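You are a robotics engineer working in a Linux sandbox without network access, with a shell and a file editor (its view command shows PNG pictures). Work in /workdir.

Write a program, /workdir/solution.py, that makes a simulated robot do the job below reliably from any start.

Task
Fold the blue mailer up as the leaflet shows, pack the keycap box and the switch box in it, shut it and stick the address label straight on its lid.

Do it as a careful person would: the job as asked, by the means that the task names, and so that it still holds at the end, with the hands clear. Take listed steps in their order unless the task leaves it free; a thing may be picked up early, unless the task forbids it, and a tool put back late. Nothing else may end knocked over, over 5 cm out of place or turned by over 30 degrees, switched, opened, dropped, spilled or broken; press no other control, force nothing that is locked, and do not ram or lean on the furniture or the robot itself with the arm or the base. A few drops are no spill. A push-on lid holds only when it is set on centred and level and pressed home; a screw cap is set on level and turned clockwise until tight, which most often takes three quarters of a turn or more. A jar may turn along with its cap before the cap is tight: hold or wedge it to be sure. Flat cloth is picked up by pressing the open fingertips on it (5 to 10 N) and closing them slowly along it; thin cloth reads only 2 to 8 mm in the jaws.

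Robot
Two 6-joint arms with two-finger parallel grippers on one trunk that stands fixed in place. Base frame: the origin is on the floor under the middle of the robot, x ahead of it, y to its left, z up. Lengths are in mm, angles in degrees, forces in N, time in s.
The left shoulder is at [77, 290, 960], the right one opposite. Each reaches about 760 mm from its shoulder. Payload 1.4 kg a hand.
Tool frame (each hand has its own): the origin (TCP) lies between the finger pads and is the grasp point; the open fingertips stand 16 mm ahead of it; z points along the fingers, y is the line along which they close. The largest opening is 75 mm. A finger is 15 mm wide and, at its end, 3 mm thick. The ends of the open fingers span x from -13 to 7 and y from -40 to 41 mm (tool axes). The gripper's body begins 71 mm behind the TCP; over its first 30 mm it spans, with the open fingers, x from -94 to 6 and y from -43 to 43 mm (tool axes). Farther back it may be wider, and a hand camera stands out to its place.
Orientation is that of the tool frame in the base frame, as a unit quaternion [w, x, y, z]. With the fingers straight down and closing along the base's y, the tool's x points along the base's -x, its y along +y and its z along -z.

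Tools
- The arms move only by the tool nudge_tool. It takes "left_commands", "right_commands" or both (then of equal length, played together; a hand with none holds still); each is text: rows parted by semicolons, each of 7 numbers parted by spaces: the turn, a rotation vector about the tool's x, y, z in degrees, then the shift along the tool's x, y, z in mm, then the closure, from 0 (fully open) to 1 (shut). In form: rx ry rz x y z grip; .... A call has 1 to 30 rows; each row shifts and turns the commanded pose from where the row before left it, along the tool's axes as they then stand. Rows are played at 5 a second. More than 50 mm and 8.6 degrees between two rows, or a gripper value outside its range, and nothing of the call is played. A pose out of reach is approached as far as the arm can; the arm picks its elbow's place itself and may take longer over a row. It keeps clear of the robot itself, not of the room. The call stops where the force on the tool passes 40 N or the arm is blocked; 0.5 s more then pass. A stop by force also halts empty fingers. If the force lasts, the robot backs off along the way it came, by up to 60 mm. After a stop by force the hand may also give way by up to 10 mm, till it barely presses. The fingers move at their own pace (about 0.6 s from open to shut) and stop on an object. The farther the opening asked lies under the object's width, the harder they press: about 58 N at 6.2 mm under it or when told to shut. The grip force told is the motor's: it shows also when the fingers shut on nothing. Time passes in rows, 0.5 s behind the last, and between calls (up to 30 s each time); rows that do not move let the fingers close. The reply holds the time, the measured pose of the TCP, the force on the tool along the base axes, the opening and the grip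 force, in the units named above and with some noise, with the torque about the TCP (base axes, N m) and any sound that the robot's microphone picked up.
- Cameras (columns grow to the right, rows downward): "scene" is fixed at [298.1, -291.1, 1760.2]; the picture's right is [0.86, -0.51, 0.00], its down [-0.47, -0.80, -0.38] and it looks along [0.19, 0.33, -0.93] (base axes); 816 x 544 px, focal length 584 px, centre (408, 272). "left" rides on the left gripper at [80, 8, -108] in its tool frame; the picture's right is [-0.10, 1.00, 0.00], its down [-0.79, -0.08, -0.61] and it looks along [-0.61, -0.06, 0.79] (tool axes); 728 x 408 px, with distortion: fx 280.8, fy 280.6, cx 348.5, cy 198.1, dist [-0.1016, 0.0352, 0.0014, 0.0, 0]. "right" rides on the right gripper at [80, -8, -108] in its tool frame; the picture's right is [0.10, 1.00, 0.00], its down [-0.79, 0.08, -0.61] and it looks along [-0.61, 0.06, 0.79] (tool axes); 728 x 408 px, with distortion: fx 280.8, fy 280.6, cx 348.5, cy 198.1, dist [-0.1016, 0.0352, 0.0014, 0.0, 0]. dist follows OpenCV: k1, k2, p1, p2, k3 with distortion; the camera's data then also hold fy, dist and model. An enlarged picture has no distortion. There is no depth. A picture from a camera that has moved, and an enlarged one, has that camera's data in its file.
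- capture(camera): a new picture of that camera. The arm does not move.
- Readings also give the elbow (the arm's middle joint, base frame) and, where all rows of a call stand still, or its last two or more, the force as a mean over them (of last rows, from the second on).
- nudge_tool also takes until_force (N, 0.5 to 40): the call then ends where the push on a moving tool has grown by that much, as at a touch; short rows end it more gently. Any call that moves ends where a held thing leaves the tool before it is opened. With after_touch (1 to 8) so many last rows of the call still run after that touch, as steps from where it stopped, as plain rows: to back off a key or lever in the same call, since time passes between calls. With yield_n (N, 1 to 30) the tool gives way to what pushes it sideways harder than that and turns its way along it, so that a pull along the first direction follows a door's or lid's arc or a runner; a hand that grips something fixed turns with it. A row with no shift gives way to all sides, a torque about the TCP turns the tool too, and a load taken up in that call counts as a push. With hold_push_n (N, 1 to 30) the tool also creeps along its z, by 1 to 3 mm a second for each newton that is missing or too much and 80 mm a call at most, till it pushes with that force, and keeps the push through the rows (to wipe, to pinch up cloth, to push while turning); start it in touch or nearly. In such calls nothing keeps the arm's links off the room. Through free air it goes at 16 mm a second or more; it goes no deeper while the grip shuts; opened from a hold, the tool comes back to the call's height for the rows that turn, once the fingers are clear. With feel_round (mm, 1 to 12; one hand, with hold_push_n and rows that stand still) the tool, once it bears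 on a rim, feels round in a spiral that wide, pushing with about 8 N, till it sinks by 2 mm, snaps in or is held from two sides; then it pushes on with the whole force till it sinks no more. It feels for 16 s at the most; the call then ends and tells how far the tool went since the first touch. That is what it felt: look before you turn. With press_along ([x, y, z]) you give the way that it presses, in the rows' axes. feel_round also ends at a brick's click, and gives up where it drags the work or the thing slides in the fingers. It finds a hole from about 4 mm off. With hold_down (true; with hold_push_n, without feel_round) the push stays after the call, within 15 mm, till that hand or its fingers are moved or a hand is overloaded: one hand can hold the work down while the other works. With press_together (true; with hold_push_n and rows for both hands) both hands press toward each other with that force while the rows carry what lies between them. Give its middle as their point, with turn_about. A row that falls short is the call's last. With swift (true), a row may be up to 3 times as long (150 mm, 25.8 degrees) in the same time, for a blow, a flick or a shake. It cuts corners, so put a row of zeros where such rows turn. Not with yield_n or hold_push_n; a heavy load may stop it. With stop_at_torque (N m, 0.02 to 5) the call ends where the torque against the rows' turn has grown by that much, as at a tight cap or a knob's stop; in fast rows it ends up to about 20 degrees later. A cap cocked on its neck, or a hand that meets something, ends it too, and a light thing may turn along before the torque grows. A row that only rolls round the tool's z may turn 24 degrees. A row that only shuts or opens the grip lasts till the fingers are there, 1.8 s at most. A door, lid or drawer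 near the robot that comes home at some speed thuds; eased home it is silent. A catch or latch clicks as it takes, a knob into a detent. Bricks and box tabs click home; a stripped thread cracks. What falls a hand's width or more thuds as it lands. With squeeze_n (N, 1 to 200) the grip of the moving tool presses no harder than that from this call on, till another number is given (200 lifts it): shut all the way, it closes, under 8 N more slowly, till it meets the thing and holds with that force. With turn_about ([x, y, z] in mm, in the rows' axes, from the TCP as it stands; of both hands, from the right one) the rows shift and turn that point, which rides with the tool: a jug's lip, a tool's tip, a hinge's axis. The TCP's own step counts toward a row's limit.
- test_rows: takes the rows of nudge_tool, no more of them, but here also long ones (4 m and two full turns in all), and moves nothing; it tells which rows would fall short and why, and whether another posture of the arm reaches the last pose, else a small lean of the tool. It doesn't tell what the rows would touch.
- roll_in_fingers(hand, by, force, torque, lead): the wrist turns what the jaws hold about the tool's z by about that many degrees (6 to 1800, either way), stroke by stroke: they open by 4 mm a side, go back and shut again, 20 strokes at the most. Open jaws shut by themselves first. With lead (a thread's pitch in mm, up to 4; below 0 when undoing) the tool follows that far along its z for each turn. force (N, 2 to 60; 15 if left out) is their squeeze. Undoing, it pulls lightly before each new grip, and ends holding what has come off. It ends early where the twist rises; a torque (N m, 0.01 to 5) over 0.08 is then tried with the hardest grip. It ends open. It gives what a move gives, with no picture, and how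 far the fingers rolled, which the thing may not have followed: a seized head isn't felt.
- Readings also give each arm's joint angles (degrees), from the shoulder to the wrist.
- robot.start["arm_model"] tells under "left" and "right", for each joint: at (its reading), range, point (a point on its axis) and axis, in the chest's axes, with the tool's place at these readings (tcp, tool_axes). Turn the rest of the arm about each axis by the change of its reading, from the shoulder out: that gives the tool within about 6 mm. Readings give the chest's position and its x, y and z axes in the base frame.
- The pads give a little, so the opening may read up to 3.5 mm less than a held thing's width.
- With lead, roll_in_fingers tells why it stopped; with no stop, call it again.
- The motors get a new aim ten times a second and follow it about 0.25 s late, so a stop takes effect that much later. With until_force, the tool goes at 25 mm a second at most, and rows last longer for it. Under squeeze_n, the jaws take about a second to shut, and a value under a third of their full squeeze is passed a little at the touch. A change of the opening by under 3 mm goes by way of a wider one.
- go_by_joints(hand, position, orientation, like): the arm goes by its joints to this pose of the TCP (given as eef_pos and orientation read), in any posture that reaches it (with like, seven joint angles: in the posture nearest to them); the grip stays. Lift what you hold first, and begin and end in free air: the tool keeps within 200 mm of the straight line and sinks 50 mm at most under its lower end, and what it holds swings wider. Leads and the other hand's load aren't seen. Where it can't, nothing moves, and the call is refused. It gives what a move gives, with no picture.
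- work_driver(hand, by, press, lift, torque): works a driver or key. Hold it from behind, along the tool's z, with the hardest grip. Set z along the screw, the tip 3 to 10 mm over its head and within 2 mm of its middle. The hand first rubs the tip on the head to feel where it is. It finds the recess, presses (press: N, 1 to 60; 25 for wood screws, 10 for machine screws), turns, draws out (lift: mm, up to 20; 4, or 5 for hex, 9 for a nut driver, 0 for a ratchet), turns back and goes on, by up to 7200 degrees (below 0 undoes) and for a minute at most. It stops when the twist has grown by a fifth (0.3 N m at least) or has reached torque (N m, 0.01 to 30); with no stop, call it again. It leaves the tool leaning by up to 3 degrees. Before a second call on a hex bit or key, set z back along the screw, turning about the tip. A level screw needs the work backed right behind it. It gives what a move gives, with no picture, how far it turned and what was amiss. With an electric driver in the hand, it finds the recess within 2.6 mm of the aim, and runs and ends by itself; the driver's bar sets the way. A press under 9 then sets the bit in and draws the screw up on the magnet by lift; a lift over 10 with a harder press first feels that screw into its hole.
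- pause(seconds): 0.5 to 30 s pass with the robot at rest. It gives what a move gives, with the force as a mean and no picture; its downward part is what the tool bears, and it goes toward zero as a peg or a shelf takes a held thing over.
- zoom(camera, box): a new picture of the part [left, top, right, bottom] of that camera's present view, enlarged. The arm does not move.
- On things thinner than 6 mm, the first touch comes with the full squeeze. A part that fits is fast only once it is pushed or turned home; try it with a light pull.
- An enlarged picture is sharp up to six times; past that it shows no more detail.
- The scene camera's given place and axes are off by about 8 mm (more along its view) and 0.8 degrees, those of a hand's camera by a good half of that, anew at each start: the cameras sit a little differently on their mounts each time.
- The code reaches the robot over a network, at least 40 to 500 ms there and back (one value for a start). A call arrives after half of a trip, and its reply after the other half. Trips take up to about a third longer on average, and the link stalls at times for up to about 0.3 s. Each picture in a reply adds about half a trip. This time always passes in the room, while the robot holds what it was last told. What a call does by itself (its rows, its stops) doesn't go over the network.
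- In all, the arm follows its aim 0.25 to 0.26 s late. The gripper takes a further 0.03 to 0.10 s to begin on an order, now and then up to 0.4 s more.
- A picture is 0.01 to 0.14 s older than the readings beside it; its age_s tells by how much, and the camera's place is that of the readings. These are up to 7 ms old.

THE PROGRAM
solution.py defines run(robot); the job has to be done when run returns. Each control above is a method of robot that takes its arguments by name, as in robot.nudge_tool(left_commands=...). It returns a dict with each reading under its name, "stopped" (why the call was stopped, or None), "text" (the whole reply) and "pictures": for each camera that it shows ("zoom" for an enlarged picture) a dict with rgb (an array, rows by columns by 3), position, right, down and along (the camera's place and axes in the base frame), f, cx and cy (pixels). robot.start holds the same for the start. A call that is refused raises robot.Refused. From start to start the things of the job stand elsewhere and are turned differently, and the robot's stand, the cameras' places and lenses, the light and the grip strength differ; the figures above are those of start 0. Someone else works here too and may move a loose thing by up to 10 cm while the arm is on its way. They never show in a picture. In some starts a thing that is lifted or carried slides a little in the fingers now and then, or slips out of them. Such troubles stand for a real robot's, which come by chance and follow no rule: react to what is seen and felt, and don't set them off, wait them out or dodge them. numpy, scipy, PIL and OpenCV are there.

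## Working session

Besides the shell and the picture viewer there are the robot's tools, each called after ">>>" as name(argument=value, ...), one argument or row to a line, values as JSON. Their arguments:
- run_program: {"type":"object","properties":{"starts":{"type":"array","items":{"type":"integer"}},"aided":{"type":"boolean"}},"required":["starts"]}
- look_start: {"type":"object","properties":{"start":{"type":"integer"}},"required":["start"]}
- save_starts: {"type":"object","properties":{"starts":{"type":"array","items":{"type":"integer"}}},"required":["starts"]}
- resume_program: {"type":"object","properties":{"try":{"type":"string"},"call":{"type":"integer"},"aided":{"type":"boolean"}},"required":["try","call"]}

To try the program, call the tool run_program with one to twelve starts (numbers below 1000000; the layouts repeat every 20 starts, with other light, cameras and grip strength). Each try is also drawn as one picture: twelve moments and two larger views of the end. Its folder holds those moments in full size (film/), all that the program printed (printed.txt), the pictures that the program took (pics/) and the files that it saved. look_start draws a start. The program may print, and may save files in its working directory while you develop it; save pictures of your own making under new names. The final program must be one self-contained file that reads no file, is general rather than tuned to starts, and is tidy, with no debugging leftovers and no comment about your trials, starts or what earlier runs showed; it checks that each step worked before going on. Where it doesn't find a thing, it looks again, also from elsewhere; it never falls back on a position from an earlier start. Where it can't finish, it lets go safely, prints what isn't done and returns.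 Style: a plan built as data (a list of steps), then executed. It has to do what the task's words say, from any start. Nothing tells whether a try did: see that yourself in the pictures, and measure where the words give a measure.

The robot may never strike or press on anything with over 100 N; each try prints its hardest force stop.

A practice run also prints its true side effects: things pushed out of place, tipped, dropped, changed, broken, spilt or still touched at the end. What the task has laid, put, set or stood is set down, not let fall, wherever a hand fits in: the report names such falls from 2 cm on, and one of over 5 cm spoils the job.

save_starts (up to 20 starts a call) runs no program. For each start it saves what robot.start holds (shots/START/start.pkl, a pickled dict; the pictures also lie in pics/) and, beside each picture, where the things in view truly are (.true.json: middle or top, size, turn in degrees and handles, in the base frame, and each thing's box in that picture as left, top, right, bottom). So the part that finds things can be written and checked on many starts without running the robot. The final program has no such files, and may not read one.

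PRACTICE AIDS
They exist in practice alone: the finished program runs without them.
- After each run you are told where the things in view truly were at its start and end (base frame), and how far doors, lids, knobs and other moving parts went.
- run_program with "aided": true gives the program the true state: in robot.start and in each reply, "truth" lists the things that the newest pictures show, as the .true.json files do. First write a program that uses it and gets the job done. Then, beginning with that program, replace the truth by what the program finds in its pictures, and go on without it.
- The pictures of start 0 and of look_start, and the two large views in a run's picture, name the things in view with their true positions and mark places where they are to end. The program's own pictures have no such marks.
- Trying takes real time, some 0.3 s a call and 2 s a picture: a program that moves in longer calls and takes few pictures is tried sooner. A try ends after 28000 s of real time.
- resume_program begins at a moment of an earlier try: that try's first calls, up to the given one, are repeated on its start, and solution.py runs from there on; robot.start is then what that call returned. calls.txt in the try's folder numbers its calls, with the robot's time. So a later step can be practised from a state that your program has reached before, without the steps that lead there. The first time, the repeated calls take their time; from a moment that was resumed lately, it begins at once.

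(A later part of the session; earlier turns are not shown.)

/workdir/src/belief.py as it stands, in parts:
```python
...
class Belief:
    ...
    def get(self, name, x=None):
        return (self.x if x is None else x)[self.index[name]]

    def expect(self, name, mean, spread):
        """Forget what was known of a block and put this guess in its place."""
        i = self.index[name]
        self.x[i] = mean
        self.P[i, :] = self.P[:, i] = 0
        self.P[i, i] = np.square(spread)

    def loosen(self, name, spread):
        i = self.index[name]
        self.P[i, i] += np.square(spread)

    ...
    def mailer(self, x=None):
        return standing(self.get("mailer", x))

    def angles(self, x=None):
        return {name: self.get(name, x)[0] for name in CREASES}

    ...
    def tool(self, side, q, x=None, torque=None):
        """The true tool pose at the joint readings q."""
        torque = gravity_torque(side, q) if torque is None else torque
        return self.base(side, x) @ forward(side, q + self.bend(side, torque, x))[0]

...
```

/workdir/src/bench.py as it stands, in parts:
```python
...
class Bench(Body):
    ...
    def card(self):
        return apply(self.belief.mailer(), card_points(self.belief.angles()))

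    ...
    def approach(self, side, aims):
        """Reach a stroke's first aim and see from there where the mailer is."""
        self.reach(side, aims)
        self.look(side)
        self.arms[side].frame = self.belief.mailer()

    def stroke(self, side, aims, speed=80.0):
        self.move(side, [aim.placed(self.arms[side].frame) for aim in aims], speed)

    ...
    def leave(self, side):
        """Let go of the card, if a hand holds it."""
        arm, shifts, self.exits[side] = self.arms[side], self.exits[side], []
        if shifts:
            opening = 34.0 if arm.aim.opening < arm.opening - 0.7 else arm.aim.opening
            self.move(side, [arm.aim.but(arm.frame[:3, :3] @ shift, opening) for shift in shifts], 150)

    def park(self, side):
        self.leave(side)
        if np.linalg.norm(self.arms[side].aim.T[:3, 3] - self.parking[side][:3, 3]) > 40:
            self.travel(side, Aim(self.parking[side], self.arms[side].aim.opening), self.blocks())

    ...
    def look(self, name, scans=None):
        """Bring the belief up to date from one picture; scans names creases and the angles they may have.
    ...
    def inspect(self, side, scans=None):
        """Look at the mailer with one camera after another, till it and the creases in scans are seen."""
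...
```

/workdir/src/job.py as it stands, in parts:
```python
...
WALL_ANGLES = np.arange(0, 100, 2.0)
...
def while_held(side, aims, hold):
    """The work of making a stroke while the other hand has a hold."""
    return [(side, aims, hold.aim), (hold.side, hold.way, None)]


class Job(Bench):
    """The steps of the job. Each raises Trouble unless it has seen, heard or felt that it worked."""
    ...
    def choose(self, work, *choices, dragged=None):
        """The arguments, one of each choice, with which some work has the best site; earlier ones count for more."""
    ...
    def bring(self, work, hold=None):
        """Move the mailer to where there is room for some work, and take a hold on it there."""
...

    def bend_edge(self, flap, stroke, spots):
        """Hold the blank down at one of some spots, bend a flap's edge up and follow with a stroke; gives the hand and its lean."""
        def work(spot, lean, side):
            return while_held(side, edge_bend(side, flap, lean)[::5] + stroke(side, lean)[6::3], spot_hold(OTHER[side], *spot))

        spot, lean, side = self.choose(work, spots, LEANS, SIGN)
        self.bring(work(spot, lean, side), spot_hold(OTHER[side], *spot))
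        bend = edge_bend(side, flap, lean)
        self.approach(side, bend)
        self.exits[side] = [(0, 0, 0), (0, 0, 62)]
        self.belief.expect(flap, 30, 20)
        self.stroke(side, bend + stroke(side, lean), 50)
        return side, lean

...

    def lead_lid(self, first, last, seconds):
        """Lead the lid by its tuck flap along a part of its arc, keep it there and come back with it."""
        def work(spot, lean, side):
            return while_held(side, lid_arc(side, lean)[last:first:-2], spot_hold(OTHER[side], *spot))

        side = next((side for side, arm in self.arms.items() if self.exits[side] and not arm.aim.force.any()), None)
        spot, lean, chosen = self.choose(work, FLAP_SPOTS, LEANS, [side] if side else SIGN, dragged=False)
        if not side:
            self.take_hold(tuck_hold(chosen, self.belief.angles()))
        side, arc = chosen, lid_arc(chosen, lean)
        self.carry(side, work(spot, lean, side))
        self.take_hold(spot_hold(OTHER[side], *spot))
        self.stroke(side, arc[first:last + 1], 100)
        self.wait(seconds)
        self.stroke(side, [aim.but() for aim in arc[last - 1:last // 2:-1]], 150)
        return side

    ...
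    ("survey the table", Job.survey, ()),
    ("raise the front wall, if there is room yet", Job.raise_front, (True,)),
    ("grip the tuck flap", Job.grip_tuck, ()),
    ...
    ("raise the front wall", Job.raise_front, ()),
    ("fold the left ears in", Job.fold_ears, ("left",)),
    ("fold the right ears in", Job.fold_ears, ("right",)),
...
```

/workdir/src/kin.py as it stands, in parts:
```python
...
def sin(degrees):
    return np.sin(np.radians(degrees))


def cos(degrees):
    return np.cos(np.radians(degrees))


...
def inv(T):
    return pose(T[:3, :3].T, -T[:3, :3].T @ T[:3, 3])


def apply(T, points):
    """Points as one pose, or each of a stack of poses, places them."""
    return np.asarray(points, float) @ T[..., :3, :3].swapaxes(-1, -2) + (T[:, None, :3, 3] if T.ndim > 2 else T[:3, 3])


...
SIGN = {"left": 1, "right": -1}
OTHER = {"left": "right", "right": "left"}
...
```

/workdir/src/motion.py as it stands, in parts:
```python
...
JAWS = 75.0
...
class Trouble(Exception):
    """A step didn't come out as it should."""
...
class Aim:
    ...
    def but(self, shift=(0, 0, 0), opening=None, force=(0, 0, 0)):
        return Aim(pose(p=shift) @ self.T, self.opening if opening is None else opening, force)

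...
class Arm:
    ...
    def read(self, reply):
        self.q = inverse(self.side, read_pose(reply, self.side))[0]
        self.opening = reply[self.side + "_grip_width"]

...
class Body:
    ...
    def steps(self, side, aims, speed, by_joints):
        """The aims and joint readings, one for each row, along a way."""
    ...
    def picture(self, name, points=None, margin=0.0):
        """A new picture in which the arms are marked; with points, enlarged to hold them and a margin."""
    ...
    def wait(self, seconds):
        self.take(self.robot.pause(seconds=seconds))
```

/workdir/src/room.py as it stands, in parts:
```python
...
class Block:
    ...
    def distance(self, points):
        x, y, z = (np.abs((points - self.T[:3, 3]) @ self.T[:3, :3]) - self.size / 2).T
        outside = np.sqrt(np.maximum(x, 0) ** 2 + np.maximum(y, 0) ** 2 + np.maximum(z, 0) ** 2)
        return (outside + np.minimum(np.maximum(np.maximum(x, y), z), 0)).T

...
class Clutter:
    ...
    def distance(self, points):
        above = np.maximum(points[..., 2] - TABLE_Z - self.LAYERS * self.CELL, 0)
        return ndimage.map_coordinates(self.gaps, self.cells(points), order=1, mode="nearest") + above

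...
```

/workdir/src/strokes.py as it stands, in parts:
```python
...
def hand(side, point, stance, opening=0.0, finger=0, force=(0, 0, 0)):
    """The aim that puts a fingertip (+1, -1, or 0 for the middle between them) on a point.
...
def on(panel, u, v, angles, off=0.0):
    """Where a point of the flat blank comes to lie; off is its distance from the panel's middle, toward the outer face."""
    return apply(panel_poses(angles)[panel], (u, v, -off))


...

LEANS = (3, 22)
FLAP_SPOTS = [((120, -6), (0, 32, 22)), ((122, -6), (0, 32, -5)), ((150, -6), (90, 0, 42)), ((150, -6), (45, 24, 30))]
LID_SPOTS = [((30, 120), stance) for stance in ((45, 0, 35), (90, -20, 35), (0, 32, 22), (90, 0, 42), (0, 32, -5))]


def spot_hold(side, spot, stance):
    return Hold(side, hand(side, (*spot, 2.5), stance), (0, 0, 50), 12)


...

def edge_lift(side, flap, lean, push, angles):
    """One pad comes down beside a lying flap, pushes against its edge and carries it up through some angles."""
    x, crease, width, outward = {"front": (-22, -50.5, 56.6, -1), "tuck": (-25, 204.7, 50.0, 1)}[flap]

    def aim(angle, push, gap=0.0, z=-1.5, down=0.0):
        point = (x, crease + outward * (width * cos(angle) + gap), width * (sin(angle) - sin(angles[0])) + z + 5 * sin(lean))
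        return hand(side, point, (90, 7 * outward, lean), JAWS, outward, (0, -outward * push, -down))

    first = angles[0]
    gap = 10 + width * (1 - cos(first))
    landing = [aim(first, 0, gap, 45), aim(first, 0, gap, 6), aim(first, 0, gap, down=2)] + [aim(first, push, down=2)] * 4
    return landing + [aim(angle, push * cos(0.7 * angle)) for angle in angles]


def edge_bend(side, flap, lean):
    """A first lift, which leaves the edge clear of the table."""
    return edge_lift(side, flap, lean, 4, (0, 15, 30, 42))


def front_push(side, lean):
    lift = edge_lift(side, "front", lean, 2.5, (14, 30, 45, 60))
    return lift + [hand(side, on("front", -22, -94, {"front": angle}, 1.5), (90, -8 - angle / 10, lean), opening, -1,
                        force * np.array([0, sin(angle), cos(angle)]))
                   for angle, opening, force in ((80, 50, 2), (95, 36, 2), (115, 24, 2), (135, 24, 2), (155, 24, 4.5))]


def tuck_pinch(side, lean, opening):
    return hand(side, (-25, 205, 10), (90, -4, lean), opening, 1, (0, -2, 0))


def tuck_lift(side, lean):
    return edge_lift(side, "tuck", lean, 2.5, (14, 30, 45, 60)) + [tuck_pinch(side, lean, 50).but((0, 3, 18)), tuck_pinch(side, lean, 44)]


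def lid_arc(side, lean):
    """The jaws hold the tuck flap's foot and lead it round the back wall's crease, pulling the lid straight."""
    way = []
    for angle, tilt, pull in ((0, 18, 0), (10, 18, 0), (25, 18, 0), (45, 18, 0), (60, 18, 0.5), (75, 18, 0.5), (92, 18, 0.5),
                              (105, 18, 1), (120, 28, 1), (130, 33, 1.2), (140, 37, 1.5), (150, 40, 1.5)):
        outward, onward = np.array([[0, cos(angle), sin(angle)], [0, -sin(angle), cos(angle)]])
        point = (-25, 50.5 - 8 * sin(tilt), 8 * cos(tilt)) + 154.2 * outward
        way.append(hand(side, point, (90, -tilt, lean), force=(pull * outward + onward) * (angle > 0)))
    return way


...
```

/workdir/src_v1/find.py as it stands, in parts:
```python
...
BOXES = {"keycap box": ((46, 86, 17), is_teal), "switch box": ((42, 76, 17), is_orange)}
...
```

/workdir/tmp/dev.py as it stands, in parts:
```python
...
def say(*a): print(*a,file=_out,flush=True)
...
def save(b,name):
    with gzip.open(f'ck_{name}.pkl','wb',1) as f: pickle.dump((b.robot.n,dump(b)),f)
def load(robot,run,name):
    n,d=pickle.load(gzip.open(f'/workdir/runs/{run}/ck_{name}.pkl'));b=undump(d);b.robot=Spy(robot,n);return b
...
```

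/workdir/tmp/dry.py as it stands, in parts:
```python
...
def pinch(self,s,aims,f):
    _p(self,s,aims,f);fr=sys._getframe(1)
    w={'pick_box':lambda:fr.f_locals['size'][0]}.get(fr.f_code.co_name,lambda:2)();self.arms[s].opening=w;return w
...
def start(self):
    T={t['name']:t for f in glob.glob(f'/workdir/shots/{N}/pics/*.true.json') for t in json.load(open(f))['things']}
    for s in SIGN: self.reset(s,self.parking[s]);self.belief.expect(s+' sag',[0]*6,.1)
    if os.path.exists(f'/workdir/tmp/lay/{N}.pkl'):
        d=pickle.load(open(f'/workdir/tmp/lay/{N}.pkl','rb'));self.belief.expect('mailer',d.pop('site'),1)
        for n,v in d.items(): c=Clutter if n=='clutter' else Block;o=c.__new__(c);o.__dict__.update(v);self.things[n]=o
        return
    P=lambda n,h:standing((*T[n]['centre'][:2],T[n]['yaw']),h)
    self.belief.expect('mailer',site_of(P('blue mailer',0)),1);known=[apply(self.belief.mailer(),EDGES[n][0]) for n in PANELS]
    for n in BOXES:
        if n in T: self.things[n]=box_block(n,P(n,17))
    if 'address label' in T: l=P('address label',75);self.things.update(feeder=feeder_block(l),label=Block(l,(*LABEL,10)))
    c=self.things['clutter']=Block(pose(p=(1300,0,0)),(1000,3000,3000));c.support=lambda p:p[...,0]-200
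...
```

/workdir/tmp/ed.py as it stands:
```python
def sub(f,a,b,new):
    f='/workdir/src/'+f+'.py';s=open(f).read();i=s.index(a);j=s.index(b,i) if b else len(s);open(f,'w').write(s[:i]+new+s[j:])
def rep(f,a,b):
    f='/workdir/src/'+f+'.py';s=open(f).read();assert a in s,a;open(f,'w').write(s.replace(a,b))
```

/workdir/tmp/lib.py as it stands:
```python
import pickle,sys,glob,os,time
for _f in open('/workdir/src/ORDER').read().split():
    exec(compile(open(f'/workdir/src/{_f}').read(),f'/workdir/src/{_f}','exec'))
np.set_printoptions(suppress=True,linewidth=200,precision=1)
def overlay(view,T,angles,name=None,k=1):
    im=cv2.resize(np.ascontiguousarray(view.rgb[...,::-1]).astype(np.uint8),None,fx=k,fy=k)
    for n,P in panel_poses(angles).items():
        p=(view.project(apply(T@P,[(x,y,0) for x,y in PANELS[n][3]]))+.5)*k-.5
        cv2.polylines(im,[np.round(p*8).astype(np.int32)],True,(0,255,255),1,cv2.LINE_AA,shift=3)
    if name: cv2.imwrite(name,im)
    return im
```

```bash
cd /workdir; ./show 4
```

```text
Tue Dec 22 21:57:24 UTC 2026
=== runs/083_start4
## 4 raise the front wall, if there is room yet call 31 t 0 cpu 1
   chose (((150,-6),(45,24,30)),3,'left')
  33 l 112/128 327,-39,-59 err 2,4,0 
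   site 320,25,-59 3
  36 s 210/271 325,0,-60 err 1,4,0 
   site 320,25,-60 4
  38 s 208/276 321,14,-60 err 2,4,-0 
   site 321,14,-60 2
  41 r 159/217 321,14,-60 err 2,4,-0 
  44 l 116/125 321,14,-60 err 2,4,-0 
     left 9 aim 22,-68,18 is 18,-54,15 lag [-0.6 -1.2 -0.8  0.7  1.6 -1. ] w 75.0 F -1,1,-3
  46 hpeek 9 w=75.0 321,14,-60 err -5,1,3 front=30/1
     left 11 aim 22,-55,41 is 20,-39,40 lag [-0.4 -1.3 -0.4  0.3  0.3 -0.9] w 75.0 F -2,0,-3
  48 hpeek 11 w=75.0 321,14,-60 err -5,1,3 front=30/1
     left 18 aim 22,-68,3 is 21,-64,4 lag [-0.8  0.9  0.6 -0.9  1.7 -1. ] w 75.0 F -2,-2,3
  50 hpeek 18 w=75.0 321,14,-60 err -5,1,3 front=30/1
     left 22 aim 22,-42,39 is 20,-37,35 lag [-0.4 -0.9 -1.3  1.2  0.8 -0.5] w 75.0 F 1,-1,-2
  52 hpeek 22 w=75.0 321,14,-60 err -8,-1,4 front=30/1
     left 99 aim 22,-1,25 is 16,3,15 lag [-0.3  0.8  0.5 -0.6  0.8 -0.6] w 24.1 F 1,-4,1
  54 hpeek 99 w=24.1 321,14,-60 err -8,-1,4 front=30/1
     left pinch 56 aim 22,-39,49 is 21,-41,46 lag [ 0.  -1.4 -0.2  0.3 -0.6  0.1] w 50.2 F 1,0,-2
  59 l UNSEEN 97/209 321,14,-60 err -8,-1,4 front=82/1
  61 s UNSEEN 162/340 321,14,-60 err -8,-1,4 front=82/1
  64 s 223/398 330,18,-64 err 1,3,-0 front=82/1
  66 l 165/309 330,19,-64 err 1,4,-0 front=4/1
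TROUBLE 4 Trouble('the front wall leans out') ['raise_front:raise Trouble("the front wall leans out"']
  67 peek failed 330,19,-64 err 1,4,-0 
```

```bash
cd /workdir; cat > tmp/e.py <<'E'
exec(open('/workdir/tmp/ed.py').read())
sub('strokes','LEANS =','def spot_hold','''LEANS = (3, 22)
FLAP_SPOTS = [((120, -6), (0, 32, 22)), ((122, -6), (0, 32, -5)), ((124, -6), (0, 45, 15))]
FLOOR_SPOTS = [((65, 40), stance) for stance in ((90, 0, 45), (0, 38, -8), (45, 30, 30), (90, 15, 45), (0, 45, 10))]
LID_SPOTS = [((40, 116), stance) for stance in ((45, 0, 40), (90, -20, 40), (0, 32, 25), (0, 45, 10), (90, 0, 45))]


''')
sub('strokes','def edge_lift','def lid_arc','''def edge_lift(side, flap, lean, push, angles):
    """One pad comes down beside a flap, pushes against its edge and carries it up through some angles."""
    x, crease, width, outward = {"front": (-22, -50.5, 56.6, -1), "tuck": (-25, 204.7, 50.0, 1)}[flap]
    depth = min(width * sin(angles[0]), 12) + 1.5 - 5 * sin(lean)

    def aim(angle, push, gap=0.0, up=0.0, down=0.0):
        point = (x, crease + outward * (width * cos(angle) + gap), width * sin(angle) - depth + up)
        return hand(side, point, (90, 7 * outward, lean), JAWS, outward, (0, -outward * push, -down))

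    landing = [(0, 10, 45), (0, 10, 8), (0, 10, 0, 2), (push, 0, 0, 2), (push, 0, 0, 2), (push, 0, 0, 2)]
    return [aim(angles[0], *state[:3 + (angles[0] == 0)]) for state in landing] + [aim(angle, push * cos(0.7 * angle)) for angle in angles]


def edge_bend(side, flap, lean):
    """A first lift, by friction alone, which leaves the edge clear of the table."""
    return edge_lift(side, flap, lean, 4.5, (0, 15, 30, 42))


def front_push(side, lean, now):
    lift = edge_lift(side, "front", lean, 2.3, np.linspace(now, max(now, 60), 4))
    return lift + [hand(side, on("front", -22, -94, {"front": angle}, 1.5), (90, -8 - angle / 10, lean), opening, -1,
                        force * np.array([0, sin(angle), cos(angle)]))
                   for angle, opening, force in ((80, 50, 2), (95, 36, 2), (115, 24, 2), (135, 24, 2), (155, 24, 4.5))]


def tuck_pinch(side, lean, opening):
    return hand(side, (-25, 205, 10), (90, -4, lean), opening, 1, (0, -2, 0))


def tuck_lift(side, lean, now):
    lift = edge_lift(side, "tuck", lean, 2.3, np.linspace(now, max(now, 60), 4))
    return lift + [tuck_pinch(side, lean, 50).but((0, 3, 18)), tuck_pinch(side, lean, 44)]


''')
sub('job','    def bend_edge','    def lead_lid','''    def set_up(self, stroke, spots):
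        """Hold the mailer down at one of some spots, and take the other hand to a stroke; gives that hand and its lean."""
        def work(spot, lean, side):
            return while_held(side, stroke(side, lean)[::3] + stroke(side, lean)[-1:], spot_hold(OTHER[side], *spot))

        spot, lean, side = self.choose(work, spots, LEANS, SIGN)
        self.bring(work(spot, lean, side), spot_hold(OTHER[side], *spot))
        self.approach(side, stroke(side, lean))
        self.exits[side] = [(0, 0, 0), (0, 0, 62)]
        return side, lean

    def bend_edge(self, flap, spots):
        """Bend a lying flap's edge up off the table."""
        side, lean = self.set_up(lambda side, lean: edge_bend(side, flap, lean), spots)
        way = edge_bend(side, flap, lean)
        self.belief.expect(flap, 15, 10)
        self.stroke(side, way, 50)
        self.stroke(side, way[:1], 150)
        self.exits[side] = []
        self.leave(OTHER[side])
        self.inspect(side, {flap: WALL_ANGLES})
        if self.angle(flap) < 6:
            raise Trouble("the edge stayed on the table")

    def raise_front(self):
        """Lift the front wall by its edge and push it in as far as it goes, so that it springs back to upright."""
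        now = self.angle("front")
        side, lean = self.set_up(lambda side, lean: front_push(side, lean, now), FLAP_SPOTS)
        way = front_push(side, lean, now)
        self.belief.expect("front", 82, 6)
        self.stroke(side, way, 50)
        self.wait(6)
        self.stroke(side, [way[-5].but(-4 * Y), way[-5].but((0, -20, 45))], 300)
        self.exits[side] = []
        self.leave(OTHER[side])
        self.inspect(side, {"front": WALL_ANGLES})
        if self.angle("front") < 79:
            raise Trouble("the front wall leans out")

    def grip_tuck(self):
        """Stand the tuck flap up and grip its foot."""
        now = self.angle("tuck")
        side, lean = self.set_up(lambda side, lean: tuck_lift(side, lean, now), FLAP_SPOTS + LID_SPOTS)
        self.belief.expect("tuck", 45, 10)
        self.stroke(side, tuck_lift(side, lean, now), 50)
        if not 1 < self.pinch(side, [tuck_pinch(side, lean, opening) for opening in (32, 20, 10, 0, 0, 0)], 50) < 6:
            raise Trouble("the tuck flap didn't come up")
        self.belief.expect("tuck", 94, 3)
        self.park(OTHER[side])

''')
sub('job','''    ("raise the front wall, if''','''    ("fold the left ears''','''    ("bend the front wall's edge up", Job.bend_edge, ("front", FLOOR_SPOTS)),
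    ("raise the front wall", Job.raise_front, ()),
    ("bend the tuck flap's edge up", Job.bend_edge, ("tuck", LID_SPOTS)),
    ("grip the tuck flap", Job.grip_tuck, ()),
    ("lift the lid", Job.lift_lid, ()),
    ("raise the back wall", Job.raise_back, ()),
''')
E
python3 tmp/e.py; cat > tmp/r.py <<'E'

def run(robot):
    b=load(robot,'077_start4',4)
    steps(b,4,9)
E
./mk tmp/r.py; python3 - <<'E'
s=open('/workdir/tmp/dry.py').read()
s=s.replace("self.things[n]=o\n        return","self.things[n]=o\n        for n in BOXES:\n            if os.environ.get('NOBOX') and self.things[n].distance(self.card()).min()<float(os.environ['NOBOX']): del self.things[n]\n        return")
open('/workdir/tmp/dry.py','w').write(s)
E
time NOBOX=3 TO=9 ./dry $(seq 0 19)
```

```text
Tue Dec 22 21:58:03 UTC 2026
0 cpu 72 robot s 141 
  bend tuck flap's edge up: <11l> [380,55,-53]:12 [380,70,-53]:12 !r107[30, 71, 0, 118]
  lift lid: <00l> TROUBLE the left hand can't get there @[183, 172]
  raise back wall: <01l> TROUBLE the left hand can't get there @[190, 172]
1 cpu 63 robot s 104 
  bend tuck flap's edge up: <11l> [275,145,-97]:14 [290,160,-105]:5:4.0trunk,3.1trunk,0.0j4,3.0j6
  grip tuck flap: <10l> [260,145,-75]:16 TROUBLE the right hand can't get there @[156, 120, 106]
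  lift lid: <01r> TROUBLE the right hand can't get there @[183, 172]
  raise back wall: <01r> TROUBLE the right hand can't get there @[190, 172]
2 cpu 56 robot s 40 
  bend front wall's edge up: <10l> [305,115,-79]:-12:0.0trunk,0.2arm,0.1arm TROUBLE there is no room on the table for this @[127, 120, 102]
  raise front wall: <10l> [305,130,-79]:-12:0.0trunk,1.1feed,2.1feed TROUBLE there is no room on the table for this @[141, 120, 102]
  bend tuck flap's edge up: <01l> [237,105,-79]:-14:0.3arm,0.4arm,0.1arm,0.2arm TROUBLE there is no room on the table for this @[127, 120, 102]
  grip tuck flap: <11l> [237,105,-79]:-18:1.1labe,2.1labe,1.1feed,2.1feed TROUBLE there is no room on the table for this @[156, 120, 102]
  lift lid: <11r> TROUBLE the right hand can't get there @[183, 172]
  raise back wall: <00l> [275,190,-41]:-21:0.0trunk TROUBLE there is no room on the table for this @[190, 174]
3 cpu 23 robot s 168
4 cpu 27 robot s 195 
  raise front wall: <01l> [335,10,-59]:0:1.1labe,2.1labe,1.1feed,2.1feed [335,7,-59]:-2:1.1labe,2.1labe,1.1feed,2.1feed !r133[53, 129, 3, 32] !r148[53, 129, 3, 49]
5 cpu 45 robot s 130 
  bend tuck flap's edge up: <11r> [380,-20,-127]:8:edge,0.0jfar,0.3arm,0.4arm
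  lift lid: <01r> TROUBLE the right hand can't get there @[183, 172]
  raise back wall: <00l> TROUBLE the left hand can't get there @[190, 172]
6 cpu 26 robot s 179 
  bend front wall's edge up: <21l> [335,115,-69]:8:card-swit,card-keyc
7 cpu 33 robot s 160
8 cpu 61 robot s 70 
  bend tuck flap's edge up: <11l> [260,100,-97]:14 TROUBLE the left hand can't get there @[127, 120, 106]
  grip tuck flap: <01r> [290,100,-120]:16 TROUBLE the left hand can't get there @[156, 120, 106]
  lift lid: <01r> TROUBLE the right hand can't get there @[183, 172]
  raise back wall: <01r> TROUBLE the right hand can't get there @[190, 172]
9 cpu 15 robot s 172 
  start: TROUBLE 'switch box' @[]
  bend front wall's edge up: <11l> [335,25,-78]:4:card-keyc
  raise front wall: <01l> [332,22,-78]:-4:1.1feed,2.1feed TROUBLE there is no room on the table for this @[141, 120, 102]
10 cpu 25 robot s 169
11 cpu 24 robot s 166
12 cpu 38 robot s 122 
  lift lid: <01l> TROUBLE the left hand can't get there @[183, 172]
  raise back wall: <00l> TROUBLE the left hand can't get there @[190, 172]
13 cpu 62 robot s 170 
  bend tuck flap's edge up: <11r> [275,-5,-99]:12 [350,25,-122]:-14:0.0clut,3.0trunk,0.1feed,0.2feed TROUBLE there is no room on the table for this @[127, 120, 107]
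  grip tuck flap: <00r> [305,55,-137]:16 [290,25,-130]:5:3.1clut,4.0clut,card-clut,3.0clut
  raise back wall: <01r> [410,25,-84]:7:2.0jfar,card-keyc,0.0clut,card-feed
14 cpu 96 robot s 146 
  grip tuck flap: <11l> [275,115,-85]:8:1.1feed,2.1feed,1.1trunk,2.1trunk [305,145,-92]:5:card-clut,0.0jfar,3.0trunk,3.1trunk
  lift lid: <01r> TROUBLE the right hand can't get there @[183, 172]
  raise back wall: <00l> [365,130,-78]:-5:0.0trunk,2.0jfar TROUBLE there is no room on the table for this @[190, 174]
15 cpu 65 robot s 98 
  calibrate right arm: !r111[46, 112, 4, 354]
  bend front wall's edge up: <20l> [305,25,-68]:-3:0.0trunk,card-feed [303,24,-68]:-4:0.0trunk,card-feed TROUBLE there is no room on the table for this @[127, 120, 107]
  raise front wall: <00l> [320,40,-68]:-14:1.1feed,2.1feed,1.1labe,2.1labe TROUBLE there is no room on the table for this @[141, 120, 102]
  bend tuck flap's edge up: <11l> [260,40,-68]:7:1.1feed,2.1feed,card-keyc,1.0feed [267,38,-68]:5:1.1feed,2.1feed,card-keyc,1.0feed
  grip tuck flap: <10l> [260,55,-68]:2:card-keyc,1.1feed,2.1feed [261,52,-68]:1:card-keyc,1.1feed,2.1feed
  lift lid: <11r> TROUBLE the right hand can't get there @[183, 172]
  raise back wall: <00r> TROUBLE the right hand can't get there @[190, 172]
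16 cpu 23 robot s 158
17 cpu 28 robot s 175
18 cpu 24 robot s 166
19 cpu 22 robot s 170 
  bend front wall's edge up: <21l> [335,115,-77]:8:card-clut
real	3m41.954s
user	7m5.626s
sys	0m9.003s
```

>>> resume_program(
  try="077_start4",
  call=31,
  aided=true,
)

```text
start 4: the program ran to its end; ended at 83 s after 18 calls; force stops 0; side effects: none; picture: runs/084_start4/film.png
truly, at the start (base frame, mm): blue mailer middle [325.0, -43.0, 741.0], turned -59.0 degrees; keycap box middle [476.0, 233.0, 748.0], turned -90.0 degrees; blue mailer inside top [329.0, -41.0, 743.0], turned -59.0 degrees; switch box middle [267.0, -240.0, 748.0], turned -54.0 degrees; address label middle [514.0, -192.0, 815.0], turned -79.0 degrees; blue mailer left outer wall middle [269.0, 50.0, 741.0], turned to -0.0 degrees (shut 90.0, open 0.0); blue mailer left wall top middle [253.0, 78.0, 741.0], turned to -0.0 degrees (shut 90.0, open 0.0); blue mailer right front ear middle [310.0, -168.0, 741.0], turned to -0.0 degrees (shut 90.0, open 0.0); blue mailer left inner wall middle [237.0, 104.0, 741.0], turned to -0.0 degrees (shut 90.0, open 0.0); blue mailer left front ear middle [208.0, 2.0, 741.0], turned to -0.0 degrees (shut 90.0, open 0.0); blue mailer left back ear middle [341.0, 82.0, 741.0], turned to 0.0 degrees (shut 90.0, open 0.0); blue mailer right wall top middle [398.0, -164.0, 741.0], turned to -0.0 degrees (shut 90.0, open 0.0); blue mailer right inner wall middle [414.0, -190.0, 741.0], turned to -0.0 degrees (shut 90.0, open 0.0); blue mailer right outer wall middle [381.0, -136.0, 741.0], turned to -0.0 degrees (shut 90.0, open 0.0); blue mailer front wall middle [258.0, -83.0, 741.0], turned to 0.0 degrees (shut 90.0, open 0.0);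 blue mailer back wall middle [393.0, -2.0, 741.0], turned to -0.0 degrees (shut 90.0, open 0.0)
truly, at the end (base frame, mm): blue mailer middle [350.0, -46.0, 741.0], turned -56.0 degrees; keycap box middle [476.0, 233.0, 748.0], turned -90.0 degrees; blue mailer inside top [353.0, -44.0, 743.0], turned -56.0 degrees; switch box middle [267.0, -240.0, 748.0], turned -54.0 degrees; address label middle [514.0, -192.0, 815.0], turned -79.0 degrees; blue mailer front wall middle [285.0, -89.0, 742.0], turned to 0.4 degrees (shut 90.0, open 0.0); blue mailer left back ear middle [360.0, 80.0, 742.0], turned to 0.1 degrees (shut 90.0, open 0.0); blue mailer left outer wall middle [290.0, 45.0, 742.0], turned to 0.6 degrees (shut 90.0, open 0.0); blue mailer left wall top middle [272.0, 71.0, 742.0], turned to 0.0 degrees (shut 90.0, open 0.0); blue mailer left front ear middle [231.0, -7.0, 742.0], turned to -0.0 degrees (shut 90.0, open 0.0); blue mailer back wall middle [416.0, -2.0, 742.0], turned to 0.2 degrees (shut 90.0, open 0.0); blue mailer left inner wall middle [255.0, 97.0, 743.0], turned to 0.0 degrees (shut 90.0, open 0.0); blue mailer right front ear middle [340.0, -171.0, 742.0], turned to -0.0 degrees (shut 90.0, open 0.0); blue mailer left lid wing middle [431.0, 116.0, 742.0], turned to 0.0 degrees (shut 90.0, open 0.0); blue mailer lid middle [480.0, 41.0, 742.0], turned to 0.2 degrees (shut 90.0, open 0.0); blue mailer right outer wall middle [411.0, -136.0, 742.0], turned to 0.1 degrees (shut 90.0, open 0.0)
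truly, parts that move: blue mailer left outer wall turns from 90 (shut) to 0 (open) degrees: -0 at the start, -0 to 0.6 on the way, 0.6 at the end; blue mailer left wall top turns from 90 (shut) to 0 (open) degrees: -0 at the start, -0 to -0 on the way, 0 at the end; blue mailer right front ear turns from 90 (shut) to 0 (open) degrees: -0 at the start, -0 to -0 on the way, -0 at the end; blue mailer left inner wall turns from 90 (shut) to 0 (open) degrees: -0 at the start, -0 to -0 on the way, 0 at the end; blue mailer left front ear turns from 90 (shut) to 0 (open) degrees: -0 at the start, -0 to -0 on the way, -0 at the end; blue mailer left back ear turns from 90 (shut) to 0 (open) degrees: 0 at the start, 0 to 0.1 on the way, 0.1 at the end; blue mailer right wall top turns from 90 (shut) to 0 (open) degrees: -0 at the start, -0 to -0 on the way, 0 at the end; blue mailer right inner wall turns from 90 (shut) to 0 (open) degrees: -0 at the start, -0 to -0 on the way, -0 at the end
```

```bash
cd /workdir; ./show 4
```

```text
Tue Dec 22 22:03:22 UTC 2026
=== runs/084_start4
## 4 bend the front wall's edge up call 31 t 0 cpu 1
   chose (((65,40),(0,38,-8)),22,'right')
  33 l 111/125 327,-39,-59 err 2,4,0 
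   site 350,-35,-59 7
  36 s 215/267 343,-35,-58 err 1,4,0 
   site 350,-50,-58 7
  38 s 178/270 348,-45,-58 err 1,1,0 
   site 348,-45,-58 5
  41 l 128/140 348,-45,-58 err 1,1,0 
  44 r 96/107 348,-44,-58 err 1,2,0 
  48 r 116/124 349,-41,-56 err -1,5,-0 
TROUBLE 4 Trouble('the edge stayed on the table') ['bend_edge:raise Trouble("the edge stayed on the ta']
  49 peek failed 349,-41,-56 err -1,5,-0 
```

```bash
cd /workdir; cat > tmp/r.py <<'E'

def run(robot):
    b=load(robot,'077_start4',4)
    side,lean=b.set_up(lambda side, lean: edge_bend(side,'front',lean),FLOOR_SPOTS);save(b,'x');say('saved',b.robot.n)
    for lean,tilt,push in((22,-7,4.5),(3,-7,4.5),(3,-14,6)):
        say('variant',lean,tilt,push)
        def aim(y,z,p=0,d=0): return hand(side,(-22,-107.1+y,z-1.5+5*sin(lean)),(90,tilt,lean),75,-1,(0,p,-d))
        def rep(l):
            b.picture('scene',b.card(),40);m=b.robot.fresh['blue mailer'];T=inv(b.arms[side].frame)@b.tool(side)
            c=apply(T,[(x,y,16) for x in(6,-6) for y in(-37.5,37.5)]);c=c[c[:,1]<c[:,1].mean()]
            say('  ',l,c.round(1).tolist(),'front',b.robot.angles().get('front'),np.round(m['centre'],1),m['yaw'],m['tilt'])
        b.stroke(side,[aim(-10,30)]);b.belief.loosen('mailer',(3,3,2));b.look(side);b.arms[side].frame=b.belief.mailer()
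        b.stroke(side,[aim(-10,8),aim(-10,0,0,2)],50);rep('down')
        b.stroke(side,[aim(0,0,push,2)]*2,50);rep('push')
        for z in(0,4,8,14,22): b.stroke(side,[aim(56.6-np.sqrt(56.6**2-z*z),z,push)],50);rep(z)
E
./mk tmp/r.py
```

```text
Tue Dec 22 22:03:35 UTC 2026
```

>>> resume_program(
  try="077_start4",
  call=31,
  aided=true,
)

```text
start 4: the program crashed; ended at 88 s after 30 calls; force stops 0; side effects: post box is still touched; picture: runs/085_start4/film.png
truly, at the start (base frame, mm): blue mailer middle [325.0, -43.0, 741.0], turned -59.0 degrees; keycap box middle [476.0, 233.0, 748.0], turned -90.0 degrees; blue mailer inside top [329.0, -41.0, 743.0], turned -59.0 degrees; switch box middle [267.0, -240.0, 748.0], turned -54.0 degrees; address label middle [514.0, -192.0, 815.0], turned -79.0 degrees; blue mailer left outer wall middle [269.0, 50.0, 741.0], turned to -0.0 degrees (shut 90.0, open 0.0); blue mailer left wall top middle [253.0, 78.0, 741.0], turned to -0.0 degrees (shut 90.0, open 0.0); blue mailer right front ear middle [310.0, -168.0, 741.0], turned to -0.0 degrees (shut 90.0, open 0.0); blue mailer left inner wall middle [237.0, 104.0, 741.0], turned to -0.0 degrees (shut 90.0, open 0.0); blue mailer left front ear middle [208.0, 2.0, 741.0], turned to -0.0 degrees (shut 90.0, open 0.0); blue mailer left back ear middle [341.0, 82.0, 741.0], turned to 0.0 degrees (shut 90.0, open 0.0); blue mailer right wall top middle [398.0, -164.0, 741.0], turned to -0.0 degrees (shut 90.0, open 0.0); blue mailer right inner wall middle [414.0, -190.0, 741.0], turned to -0.0 degrees (shut 90.0, open 0.0); blue mailer right outer wall middle [381.0, -136.0, 741.0], turned to -0.0 degrees (shut 90.0, open 0.0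); blue mailer front wall middle [258.0, -83.0, 741.0], turned to 0.0 degrees (shut 90.0, open 0.0); blue mailer back wall middle [393.0, -2.0, 741.0], turned to -0.0 degrees (shut 90.0, open 0.0)
truly, at the end (base frame, mm): blue mailer middle [351.0, -47.0, 742.0], turned -56.0 degrees; keycap box middle [476.0, 233.0, 748.0], turned -90.0 degrees; blue mailer inside top [354.0, -45.0, 743.0], turned -56.0 degrees; switch box middle [267.0, -240.0, 748.0], turned -54.0 degrees; address label middle [514.0, -192.0, 815.0], turned -79.0 degrees; blue mailer left back ear middle [361.0, 78.0, 742.0], turned to 0.2 degrees (shut 90.0, open 0.0); blue mailer left outer wall middle [291.0, 43.0, 742.0], turned to 0.7 degrees (shut 90.0, open 0.0); blue mailer front wall middle [285.0, -91.0, 742.0], turned to 0.4 degrees (shut 90.0, open 0.0); blue mailer left wall top middle [273.0, 70.0, 742.0], turned to -0.0 degrees (shut 90.0, open 0.0); blue mailer back wall middle [417.0, -3.0, 741.0], turned to 0.0 degrees (shut 90.0, open 0.0); blue mailer left front ear middle [232.0, -8.0, 742.0], turned to 0.0 degrees (shut 90.0, open 0.0); blue mailer left inner wall middle [256.0, 96.0, 743.0], turned to -0.0 degrees (shut 90.0, open 0.0); blue mailer left lid wing middle [432.0, 114.0, 742.0], turned to 0.1 degrees (shut 90.0, open 0.0); blue mailer right front ear middle [341.0, -173.0, 742.0], turned to -0.0 degrees (shut 90.0, open 0.0); blue mailer lid middle [481.0, 39.0, 742.0], turned to 0.0 degrees (shut 90.0, open 0.0); blue mailer right outer wall middle [411.0, -138.0, 742.0], turned to 0.0 degrees (shut 90.0, open 0.0)
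truly, parts that move: blue mailer left outer wall turns from 90 (shut) to 0 (open) degrees: -0 at the start, -0 to 0.9 on the way, 0.7 at the end; blue mailer left wall top turns from 90 (shut) to 0 (open) degrees: -0 at the start, -0 to -0 on the way, -0 at the end; blue mailer right front ear turns from 90 (shut) to 0 (open) degrees: -0 at the start, -0 to -0 on the way, -0 at the end; blue mailer left inner wall turns from 90 (shut) to 0 (open) degrees: -0 at the start, -0 to -0 on the way, -0 at the end; blue mailer left front ear turns from 90 (shut) to 0 (open) degrees: -0 at the start, -0 to -0 on the way, 0 at the end; blue mailer left back ear turns from 90 (shut) to 0 (open) degrees: 0 at the start, 0 to 0.2 on the way, 0.2 at the end; blue mailer right wall top turns from 90 (shut) to 0 (open) degrees: -0 at the start, -0 to -0 on the way, 0 at the end; blue mailer right inner wall turns from 90 (shut) to 0 (open) degrees: -0 at the start, -0 to -0 on the way, -0 at the end
Traceback (most recent call last):
  File "solution.py", line 1998, in run
    b.stroke(side,[aim(-10,30)]);b.belief.loosen('mailer',(3,3,2));b.look(side);b.arms[side].frame=b.belief.mailer()
    ~~~~~~~~^^^^^^^^^^^^^^^^^^^^
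  File "solution.py", line 1341, in stroke
    self.move(side, [aim.placed(self.arms[side].frame) for aim in aims], speed)
    ~~~~~~~~~^^^^^^^^^^^^^^^^^^^^^^^^^^^^^^^^^^^^^^^^^^^^^^^^^^^^^^^^^^^^^^^^^^
  File "solution.py", line 939, in move
    self.play(side, self.steps(side, aims, speed, by_joints))
    ~~~~~~~~~^^^^^^^^^^^^^^^^^^^^^^^^^^^^^^^^^^^^^^^^^^^^^^^^
  File "solution.py", line 934, in play
    raise Trouble(f"the {side} arm was stopped ({why})")
<run_path>.Trouble: the right arm was stopped (out of reach)
```

```bash
cd /workdir; cat runs/$(ls runs|tail -1)/log.txt
```

```text
   chose (((65,40),(0,38,-8)),22,'right')
  33 l 111/125 327,-39,-59 err 2,4,0 
   site 350,-35,-59 7
  36 s 214/266 344,-36,-58 err 2,4,0 
   site 350,-50,-58 7
  38 s 182/265 349,-47,-58 err 1,1,0 
  41 l 130/141 349,-46,-58 err 1,2,0 
  44 r 94/109 349,-46,-58 err 1,2,0 
saved 44
variant 22 -7 4.5
  46 r 98/108 348,-43,-58 err -0,5,0 
   down [[-15.9, -120.5, -1.9], [-27.0, -120.9, 2.5]] front 0.2 [348. -48. 742.] -58.0 0
   push [[-15.9, -102.8, -1.2], [-27.0, -103.4, 3.3]] front -0.0 [349. -48. 742.] -58.0 0
   0 [[-15.7, -102.4, -1.0], [-26.8, -103.0, 3.5]] front -0.0 [349. -48. 742.] -57.0 0
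   4 [[-15.5, -102.0, 0.0], [-26.6, -102.6, 4.5]] front 0.7 [349. -48. 742.] -57.0 0
   8 [[-15.5, -102.1, 3.8], [-26.7, -102.7, 8.3]] front 1.8 [349. -47. 743.] -57.0 1
   14 [[-15.2, -101.8, 10.0], [-26.3, -102.4, 14.5]] front 2.9 [349. -47. 744.] -57.0 3
   22 [[-15.4, -101.3, 17.2], [-26.6, -101.9, 21.7]] front 4.9 [350. -47. 746.] -57.0 5
variant 3 -7 4.5
   ! 61 ["right hand out of reach, approached as far as the arm can: row 6 (row 6: the arm would meet the robot's body; short by 7.0 mm and 3.0 degrees)"]
```

```bash
cd /workdir; cat > tmp/e.py <<'E'
exec(open('/workdir/tmp/ed.py').read())
sub('strokes','FLAP_SPOTS =','LID_SPOTS','''FLAP_SPOTS = [((120, -6), (0, 32, 22)), ((122, -6), (0, 32, -5))]
FLOOR_SPOTS = [((70, 8), (0, 42, 0)), ((100, 5), (0, 32, 0)), ((100, 5), (0, 36, 20)), ((120, 0), (0, 20, 5))]
''')
rep('strokes','lean, 4.5, (0, 15, 30, 42)','lean, 3.4, (0, 15, 30, 45)')
rep('job','front_push(side, lean, now), FLAP_SPOTS','front_push(side, lean, now), FLOOR_SPOTS')
E
python3 tmp/e.py; cat > tmp/r.py <<'E'

def run(robot):
    b=load(robot,'077_start10',4)
    steps(b,4,9)
E
./mk tmp/r.py
```

```text
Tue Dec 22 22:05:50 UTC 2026
```

>>> resume_program(
  try="077_start10",
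  call=33,
  aided=true,
)

```text
start 10: the program ran to its end; ended at 74 s after 16 calls; force stops 0; side effects: none; picture: runs/086_start10/film.png
truly, at the start (base frame, mm): blue mailer middle [302.0, 50.0, 741.0], turned -88.0 degrees; keycap box middle [575.0, 260.0, 748.0], turned -105.0 degrees; blue mailer inside top [306.0, 50.0, 743.0], turned -88.0 degrees; switch box middle [386.0, -183.0, 748.0], turned -41.0 degrees; address label middle [466.0, -133.0, 815.0], turned -86.0 degrees; blue mailer left back ear middle [377.0, 151.0, 741.0], turned to 0.0 degrees (shut 90.0, open 0.0); blue mailer left wall top middle [298.0, 191.0, 741.0], turned to -0.0 degrees (shut 90.0, open 0.0); blue mailer left outer wall middle [299.0, 159.0, 741.0], turned to -0.0 degrees (shut 90.0, open 0.0); blue mailer left inner wall middle [297.0, 222.0, 741.0], turned to -0.0 degrees (shut 90.0, open 0.0); blue mailer right inner wall middle [307.0, -121.0, 741.0], turned to -0.0 degrees (shut 90.0, open 0.0); blue mailer right wall top middle [306.0, -90.0, 741.0], turned to -0.0 degrees (shut 90.0, open 0.0); label feeder middle [509.0, -130.0, 777.0], turned -86.0 degrees; blue mailer left lid wing middle [456.0, 145.0, 741.0], turned to 0.0 degrees (shut 90.0, open 0.0); blue mailer right outer wall middle [305.0, -59.0, 741.0], turned to -0.0 degrees (shut 90.0, open 0.0); blue mailer right back ear middle [383.0, -46.0, 741.0], turned to 0.0 degrees (shut 90.0, open 0.0); blue mailer left front ear middle [222.0, 147.0, 741.0], turned to -0.0 degrees (shut 90.0, open 0.0)
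truly, at the end (base frame, mm): blue mailer middle [336.0, 71.0, 742.0], turned -89.0 degrees; keycap box middle [575.0, 260.0, 748.0], turned -105.0 degrees; blue mailer inside top [340.0, 72.0, 743.0], turned -89.0 degrees; switch box middle [386.0, -183.0, 748.0], turned -41.0 degrees; address label middle [466.0, -133.0, 815.0], turned -86.0 degrees; blue mailer front wall middle [258.0, 70.0, 742.0], turned to 0.4 degrees (shut 90.0, open 0.0); blue mailer left outer wall middle [335.0, 180.0, 742.0], turned to 0.0 degrees (shut 90.0, open 0.0); blue mailer left wall top middle [334.0, 212.0, 742.0], turned to -0.0 degrees (shut 90.0, open 0.0); blue mailer left back ear middle [413.0, 171.0, 742.0], turned to 0.0 degrees (shut 90.0, open 0.0); blue mailer left front ear middle [257.0, 169.0, 742.0], turned to 0.0 degrees (shut 90.0, open 0.0); blue mailer left inner wall middle [334.0, 243.0, 742.0], turned to -0.0 degrees (shut 90.0, open 0.0); blue mailer back wall middle [416.0, 73.0, 742.0], turned to 0.0 degrees (shut 90.0, open 0.0); blue mailer right front ear middle [260.0, -28.0, 742.0], turned to 0.1 degrees (shut 90.0, open 0.0); blue mailer left lid wing middle [492.0, 163.0, 742.0], turned to 0.0 degrees (shut 90.0, open 0.0); blue mailer right outer wall middle [338.0, -38.0, 742.0], turned to 0.0 degrees (shut 90.0, open 0.0); blue mailer lid middle [493.0, 74.0, 742.0], turned to -0.0 degrees (shut 90.0, open 0.0)
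truly, parts that move: blue mailer left back ear turns from 90 (shut) to 0 (open) degrees: 0 at the start, 0 to 0 on the way, 0 at the end; blue mailer left wall top turns from 90 (shut) to 0 (open) degrees: -0 at the start, -0 to -0 on the way, -0 at the end; blue mailer left outer wall turns from 90 (shut) to 0 (open) degrees: -0 at the start, -0 to 0.1 on the way, 0 at the end; blue mailer left inner wall turns from 90 (shut) to 0 (open) degrees: -0 at the start, -0 to -0 on the way, -0 at the end; blue mailer right inner wall turns from 90 (shut) to 0 (open) degrees: -0 at the start, -0 to -0 on the way, -0 at the end; blue mailer right wall top turns from 90 (shut) to 0 (open) degrees: -0 at the start, -0 to -0 on the way, -0 at the end; blue mailer left lid wing turns from 90 (shut) to 0 (open) degrees: 0 at the start, 0 to 0 on the way, 0 at the end; blue mailer right outer wall turns from 90 (shut) to 0 (open) degrees: -0 at the start, -0 to 0.1 on the way, 0 at the end
```

```bash
cd /workdir; ./show 4
```

```text
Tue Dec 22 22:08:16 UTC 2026
=== runs/086_start10
## 4 bend the front wall's edge up call 33 t 0 cpu 1
   chose (((70,8),(0,42,0)),22,'right')
  35 l 80/122 307,54,-88 err 4,-0,-0 
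   site 365,85,-88 16
  38 s 195/215 341,75,-90 err 5,3,0 
  41 l 135/153 340,76,-89 err 4,4,1 
  44 r 98/109 340,75,-89 err 4,3,1 
  48 r 113/122 338,76,-89 err 2,5,0 
TROUBLE 4 Trouble('the edge stayed on the table') ['bend_edge:raise Trouble("the edge stayed on the ta']
  49 peek failed 338,76,-89 err 2,5,0 
```

```bash
cd /workdir; cat > tmp/r.py <<'E'

def run(robot):
    b=load(robot,'077_start10',4)
    side,lean=b.set_up(lambda side, lean: edge_bend(side,'front',3)+edge_bend(side,'front',22),FLOOR_SPOTS[1:]);save(b,'x');say('saved',b.robot.n)
    for lean,tilt,push in((22,-7,3.4),(3,-7,3.4),(3,-3.5,3.4)):
      try:
        say('variant',lean,tilt,push)
        def aim(y,z,p=0,d=0): return hand(side,(-22,-107.1+y,z-1.5+5*sin(lean)),(90,tilt,lean),75,-1,(0,p,-d))
        def rep(l):
            b.picture(side);m=b.robot.fresh['blue mailer'];T=inv(b.arms[side].frame)@b.tool(side)
            c=apply(T,[(x,y,16) for x in(6,-6) for y in(-37.5,37.5)]);c=c[c[:,1]<c[:,1].mean()]
            say('  ',b.robot.n,l,c[0],'front',b.robot.angles().get('front'),np.round(m['centre'],1),m['yaw'],m['tilt'])
        b.stroke(side,[aim(-10,30)]);rep('above')
        if b.robot.angles().get('front',0)>5: break
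        b.stroke(side,[aim(-10,8),aim(-10,0,0,2)],50)
        b.stroke(side,[aim(0,0,push,2)]*2,50);rep('push')
        for z in(0,8,14,20,26,32,38): b.stroke(side,[aim(56.6-np.sqrt(56.6**2-z*z),z,push)],50);rep(z)
      except Trouble as e: say(e)
E
./mk tmp/r.py
```

```text
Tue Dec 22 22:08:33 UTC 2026
```

>>> resume_program(
  try="077_start10",
  call=33,
  aided=true,
)

```text
start 10: the program ran to its end; ended at 122 s after 70 calls; force stops 0; side effects: post box left side is still touched; picture: runs/087_start10/film.png
truly, at the start (base frame, mm): blue mailer middle [302.0, 50.0, 741.0], turned -88.0 degrees; keycap box middle [575.0, 260.0, 748.0], turned -105.0 degrees; blue mailer inside top [306.0, 50.0, 743.0], turned -88.0 degrees; switch box middle [386.0, -183.0, 748.0], turned -41.0 degrees; address label middle [466.0, -133.0, 815.0], turned -86.0 degrees; blue mailer left back ear middle [377.0, 151.0, 741.0], turned to 0.0 degrees (shut 90.0, open 0.0); blue mailer left wall top middle [298.0, 191.0, 741.0], turned to -0.0 degrees (shut 90.0, open 0.0); blue mailer left outer wall middle [299.0, 159.0, 741.0], turned to -0.0 degrees (shut 90.0, open 0.0); blue mailer left inner wall middle [297.0, 222.0, 741.0], turned to -0.0 degrees (shut 90.0, open 0.0); blue mailer right inner wall middle [307.0, -121.0, 741.0], turned to -0.0 degrees (shut 90.0, open 0.0); blue mailer right wall top middle [306.0, -90.0, 741.0], turned to -0.0 degrees (shut 90.0, open 0.0); label feeder middle [509.0, -130.0, 777.0], turned -86.0 degrees; blue mailer left lid wing middle [456.0, 145.0, 741.0], turned to 0.0 degrees (shut 90.0, open 0.0); blue mailer right outer wall middle [305.0, -59.0, 741.0], turned to -0.0 degrees (shut 90.0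, open 0.0); blue mailer right back ear middle [383.0, -46.0, 741.0], turned to 0.0 degrees (shut 90.0, open 0.0); blue mailer left front ear middle [222.0, 147.0, 741.0], turned to -0.0 degrees (shut 90.0, open 0.0)
truly, at the end (base frame, mm): blue mailer middle [339.0, 65.0, 741.0], turned -88.0 degrees; keycap box middle [575.0, 260.0, 748.0], turned -105.0 degrees; blue mailer inside top [343.0, 65.0, 743.0], turned -88.0 degrees; switch box middle [386.0, -183.0, 748.0], turned -41.0 degrees; address label middle [466.0, -133.0, 815.0], turned -86.0 degrees; blue mailer left outer wall middle [335.0, 174.0, 741.0], turned to -0.0 degrees (shut 90.0, open 0.0); blue mailer left wall top middle [334.0, 206.0, 741.0], turned to 0.3 degrees (shut 90.0, open 0.0); blue mailer left inner wall middle [332.0, 237.0, 742.0], turned to 0.0 degrees (shut 90.0, open 0.0); blue mailer front wall middle [261.0, 62.0, 742.0], turned to 0.8 degrees (shut 90.0, open 0.0); blue mailer left back ear middle [413.0, 167.0, 742.0], turned to 1.4 degrees (shut 90.0, open 0.0); blue mailer left front ear middle [258.0, 161.0, 742.0], turned to 1.2 degrees (shut 90.0, open 0.0); blue mailer back wall middle [418.0, 68.0, 741.0], turned to 0.0 degrees (shut 90.0, open 0.0); blue mailer right front ear middle [266.0, -37.0, 742.0], turned to 0.1 degrees (shut 90.0, open 0.0); blue mailer right outer wall middle [343.0, -44.0, 742.0], turned to 0.0 degrees (shut 90.0, open 0.0); blue mailer left lid wing middle [492.0, 160.0, 742.0], turned to 1.3 degrees (shut 90.0, open 0.0); blue mailer right wall top middle [345.0, -76.0, 742.0], turned to 0.0 degrees (shut 90.0, open 0.0)
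truly, parts that move: blue mailer left back ear turns from 90 (shut) to 0 (open) degrees: 0 at the start, 0 to 1.8 on the way, 1.4 at the end; blue mailer left wall top turns from 90 (shut) to 0 (open) degrees: -0 at the start, -0 to 0.3 on the way, 0.3 at the end; blue mailer left outer wall turns from 90 (shut) to 0 (open) degrees: -0 at the start, -0 to 1.9 on the way, -0 at the end; blue mailer left inner wall turns from 90 (shut) to 0 (open) degrees: -0 at the start, -0 to -0 on the way, 0 at the end; blue mailer right inner wall turns from 90 (shut) to 0 (open) degrees: -0 at the start, -0 to -0 on the way, -0 at the end; blue mailer right wall top turns from 90 (shut) to 0 (open) degrees: -0 at the start, -0 to -0 on the way, 0 at the end; blue mailer left lid wing turns from 90 (shut) to 0 (open) degrees: 0 at the start, 0 to 1.5 on the way, 1.3 at the end; blue mailer right outer wall turns from 90 (shut) to 0 (open) degrees: -0 at the start, -0 to 0.1 on the way, 0 at the end
```

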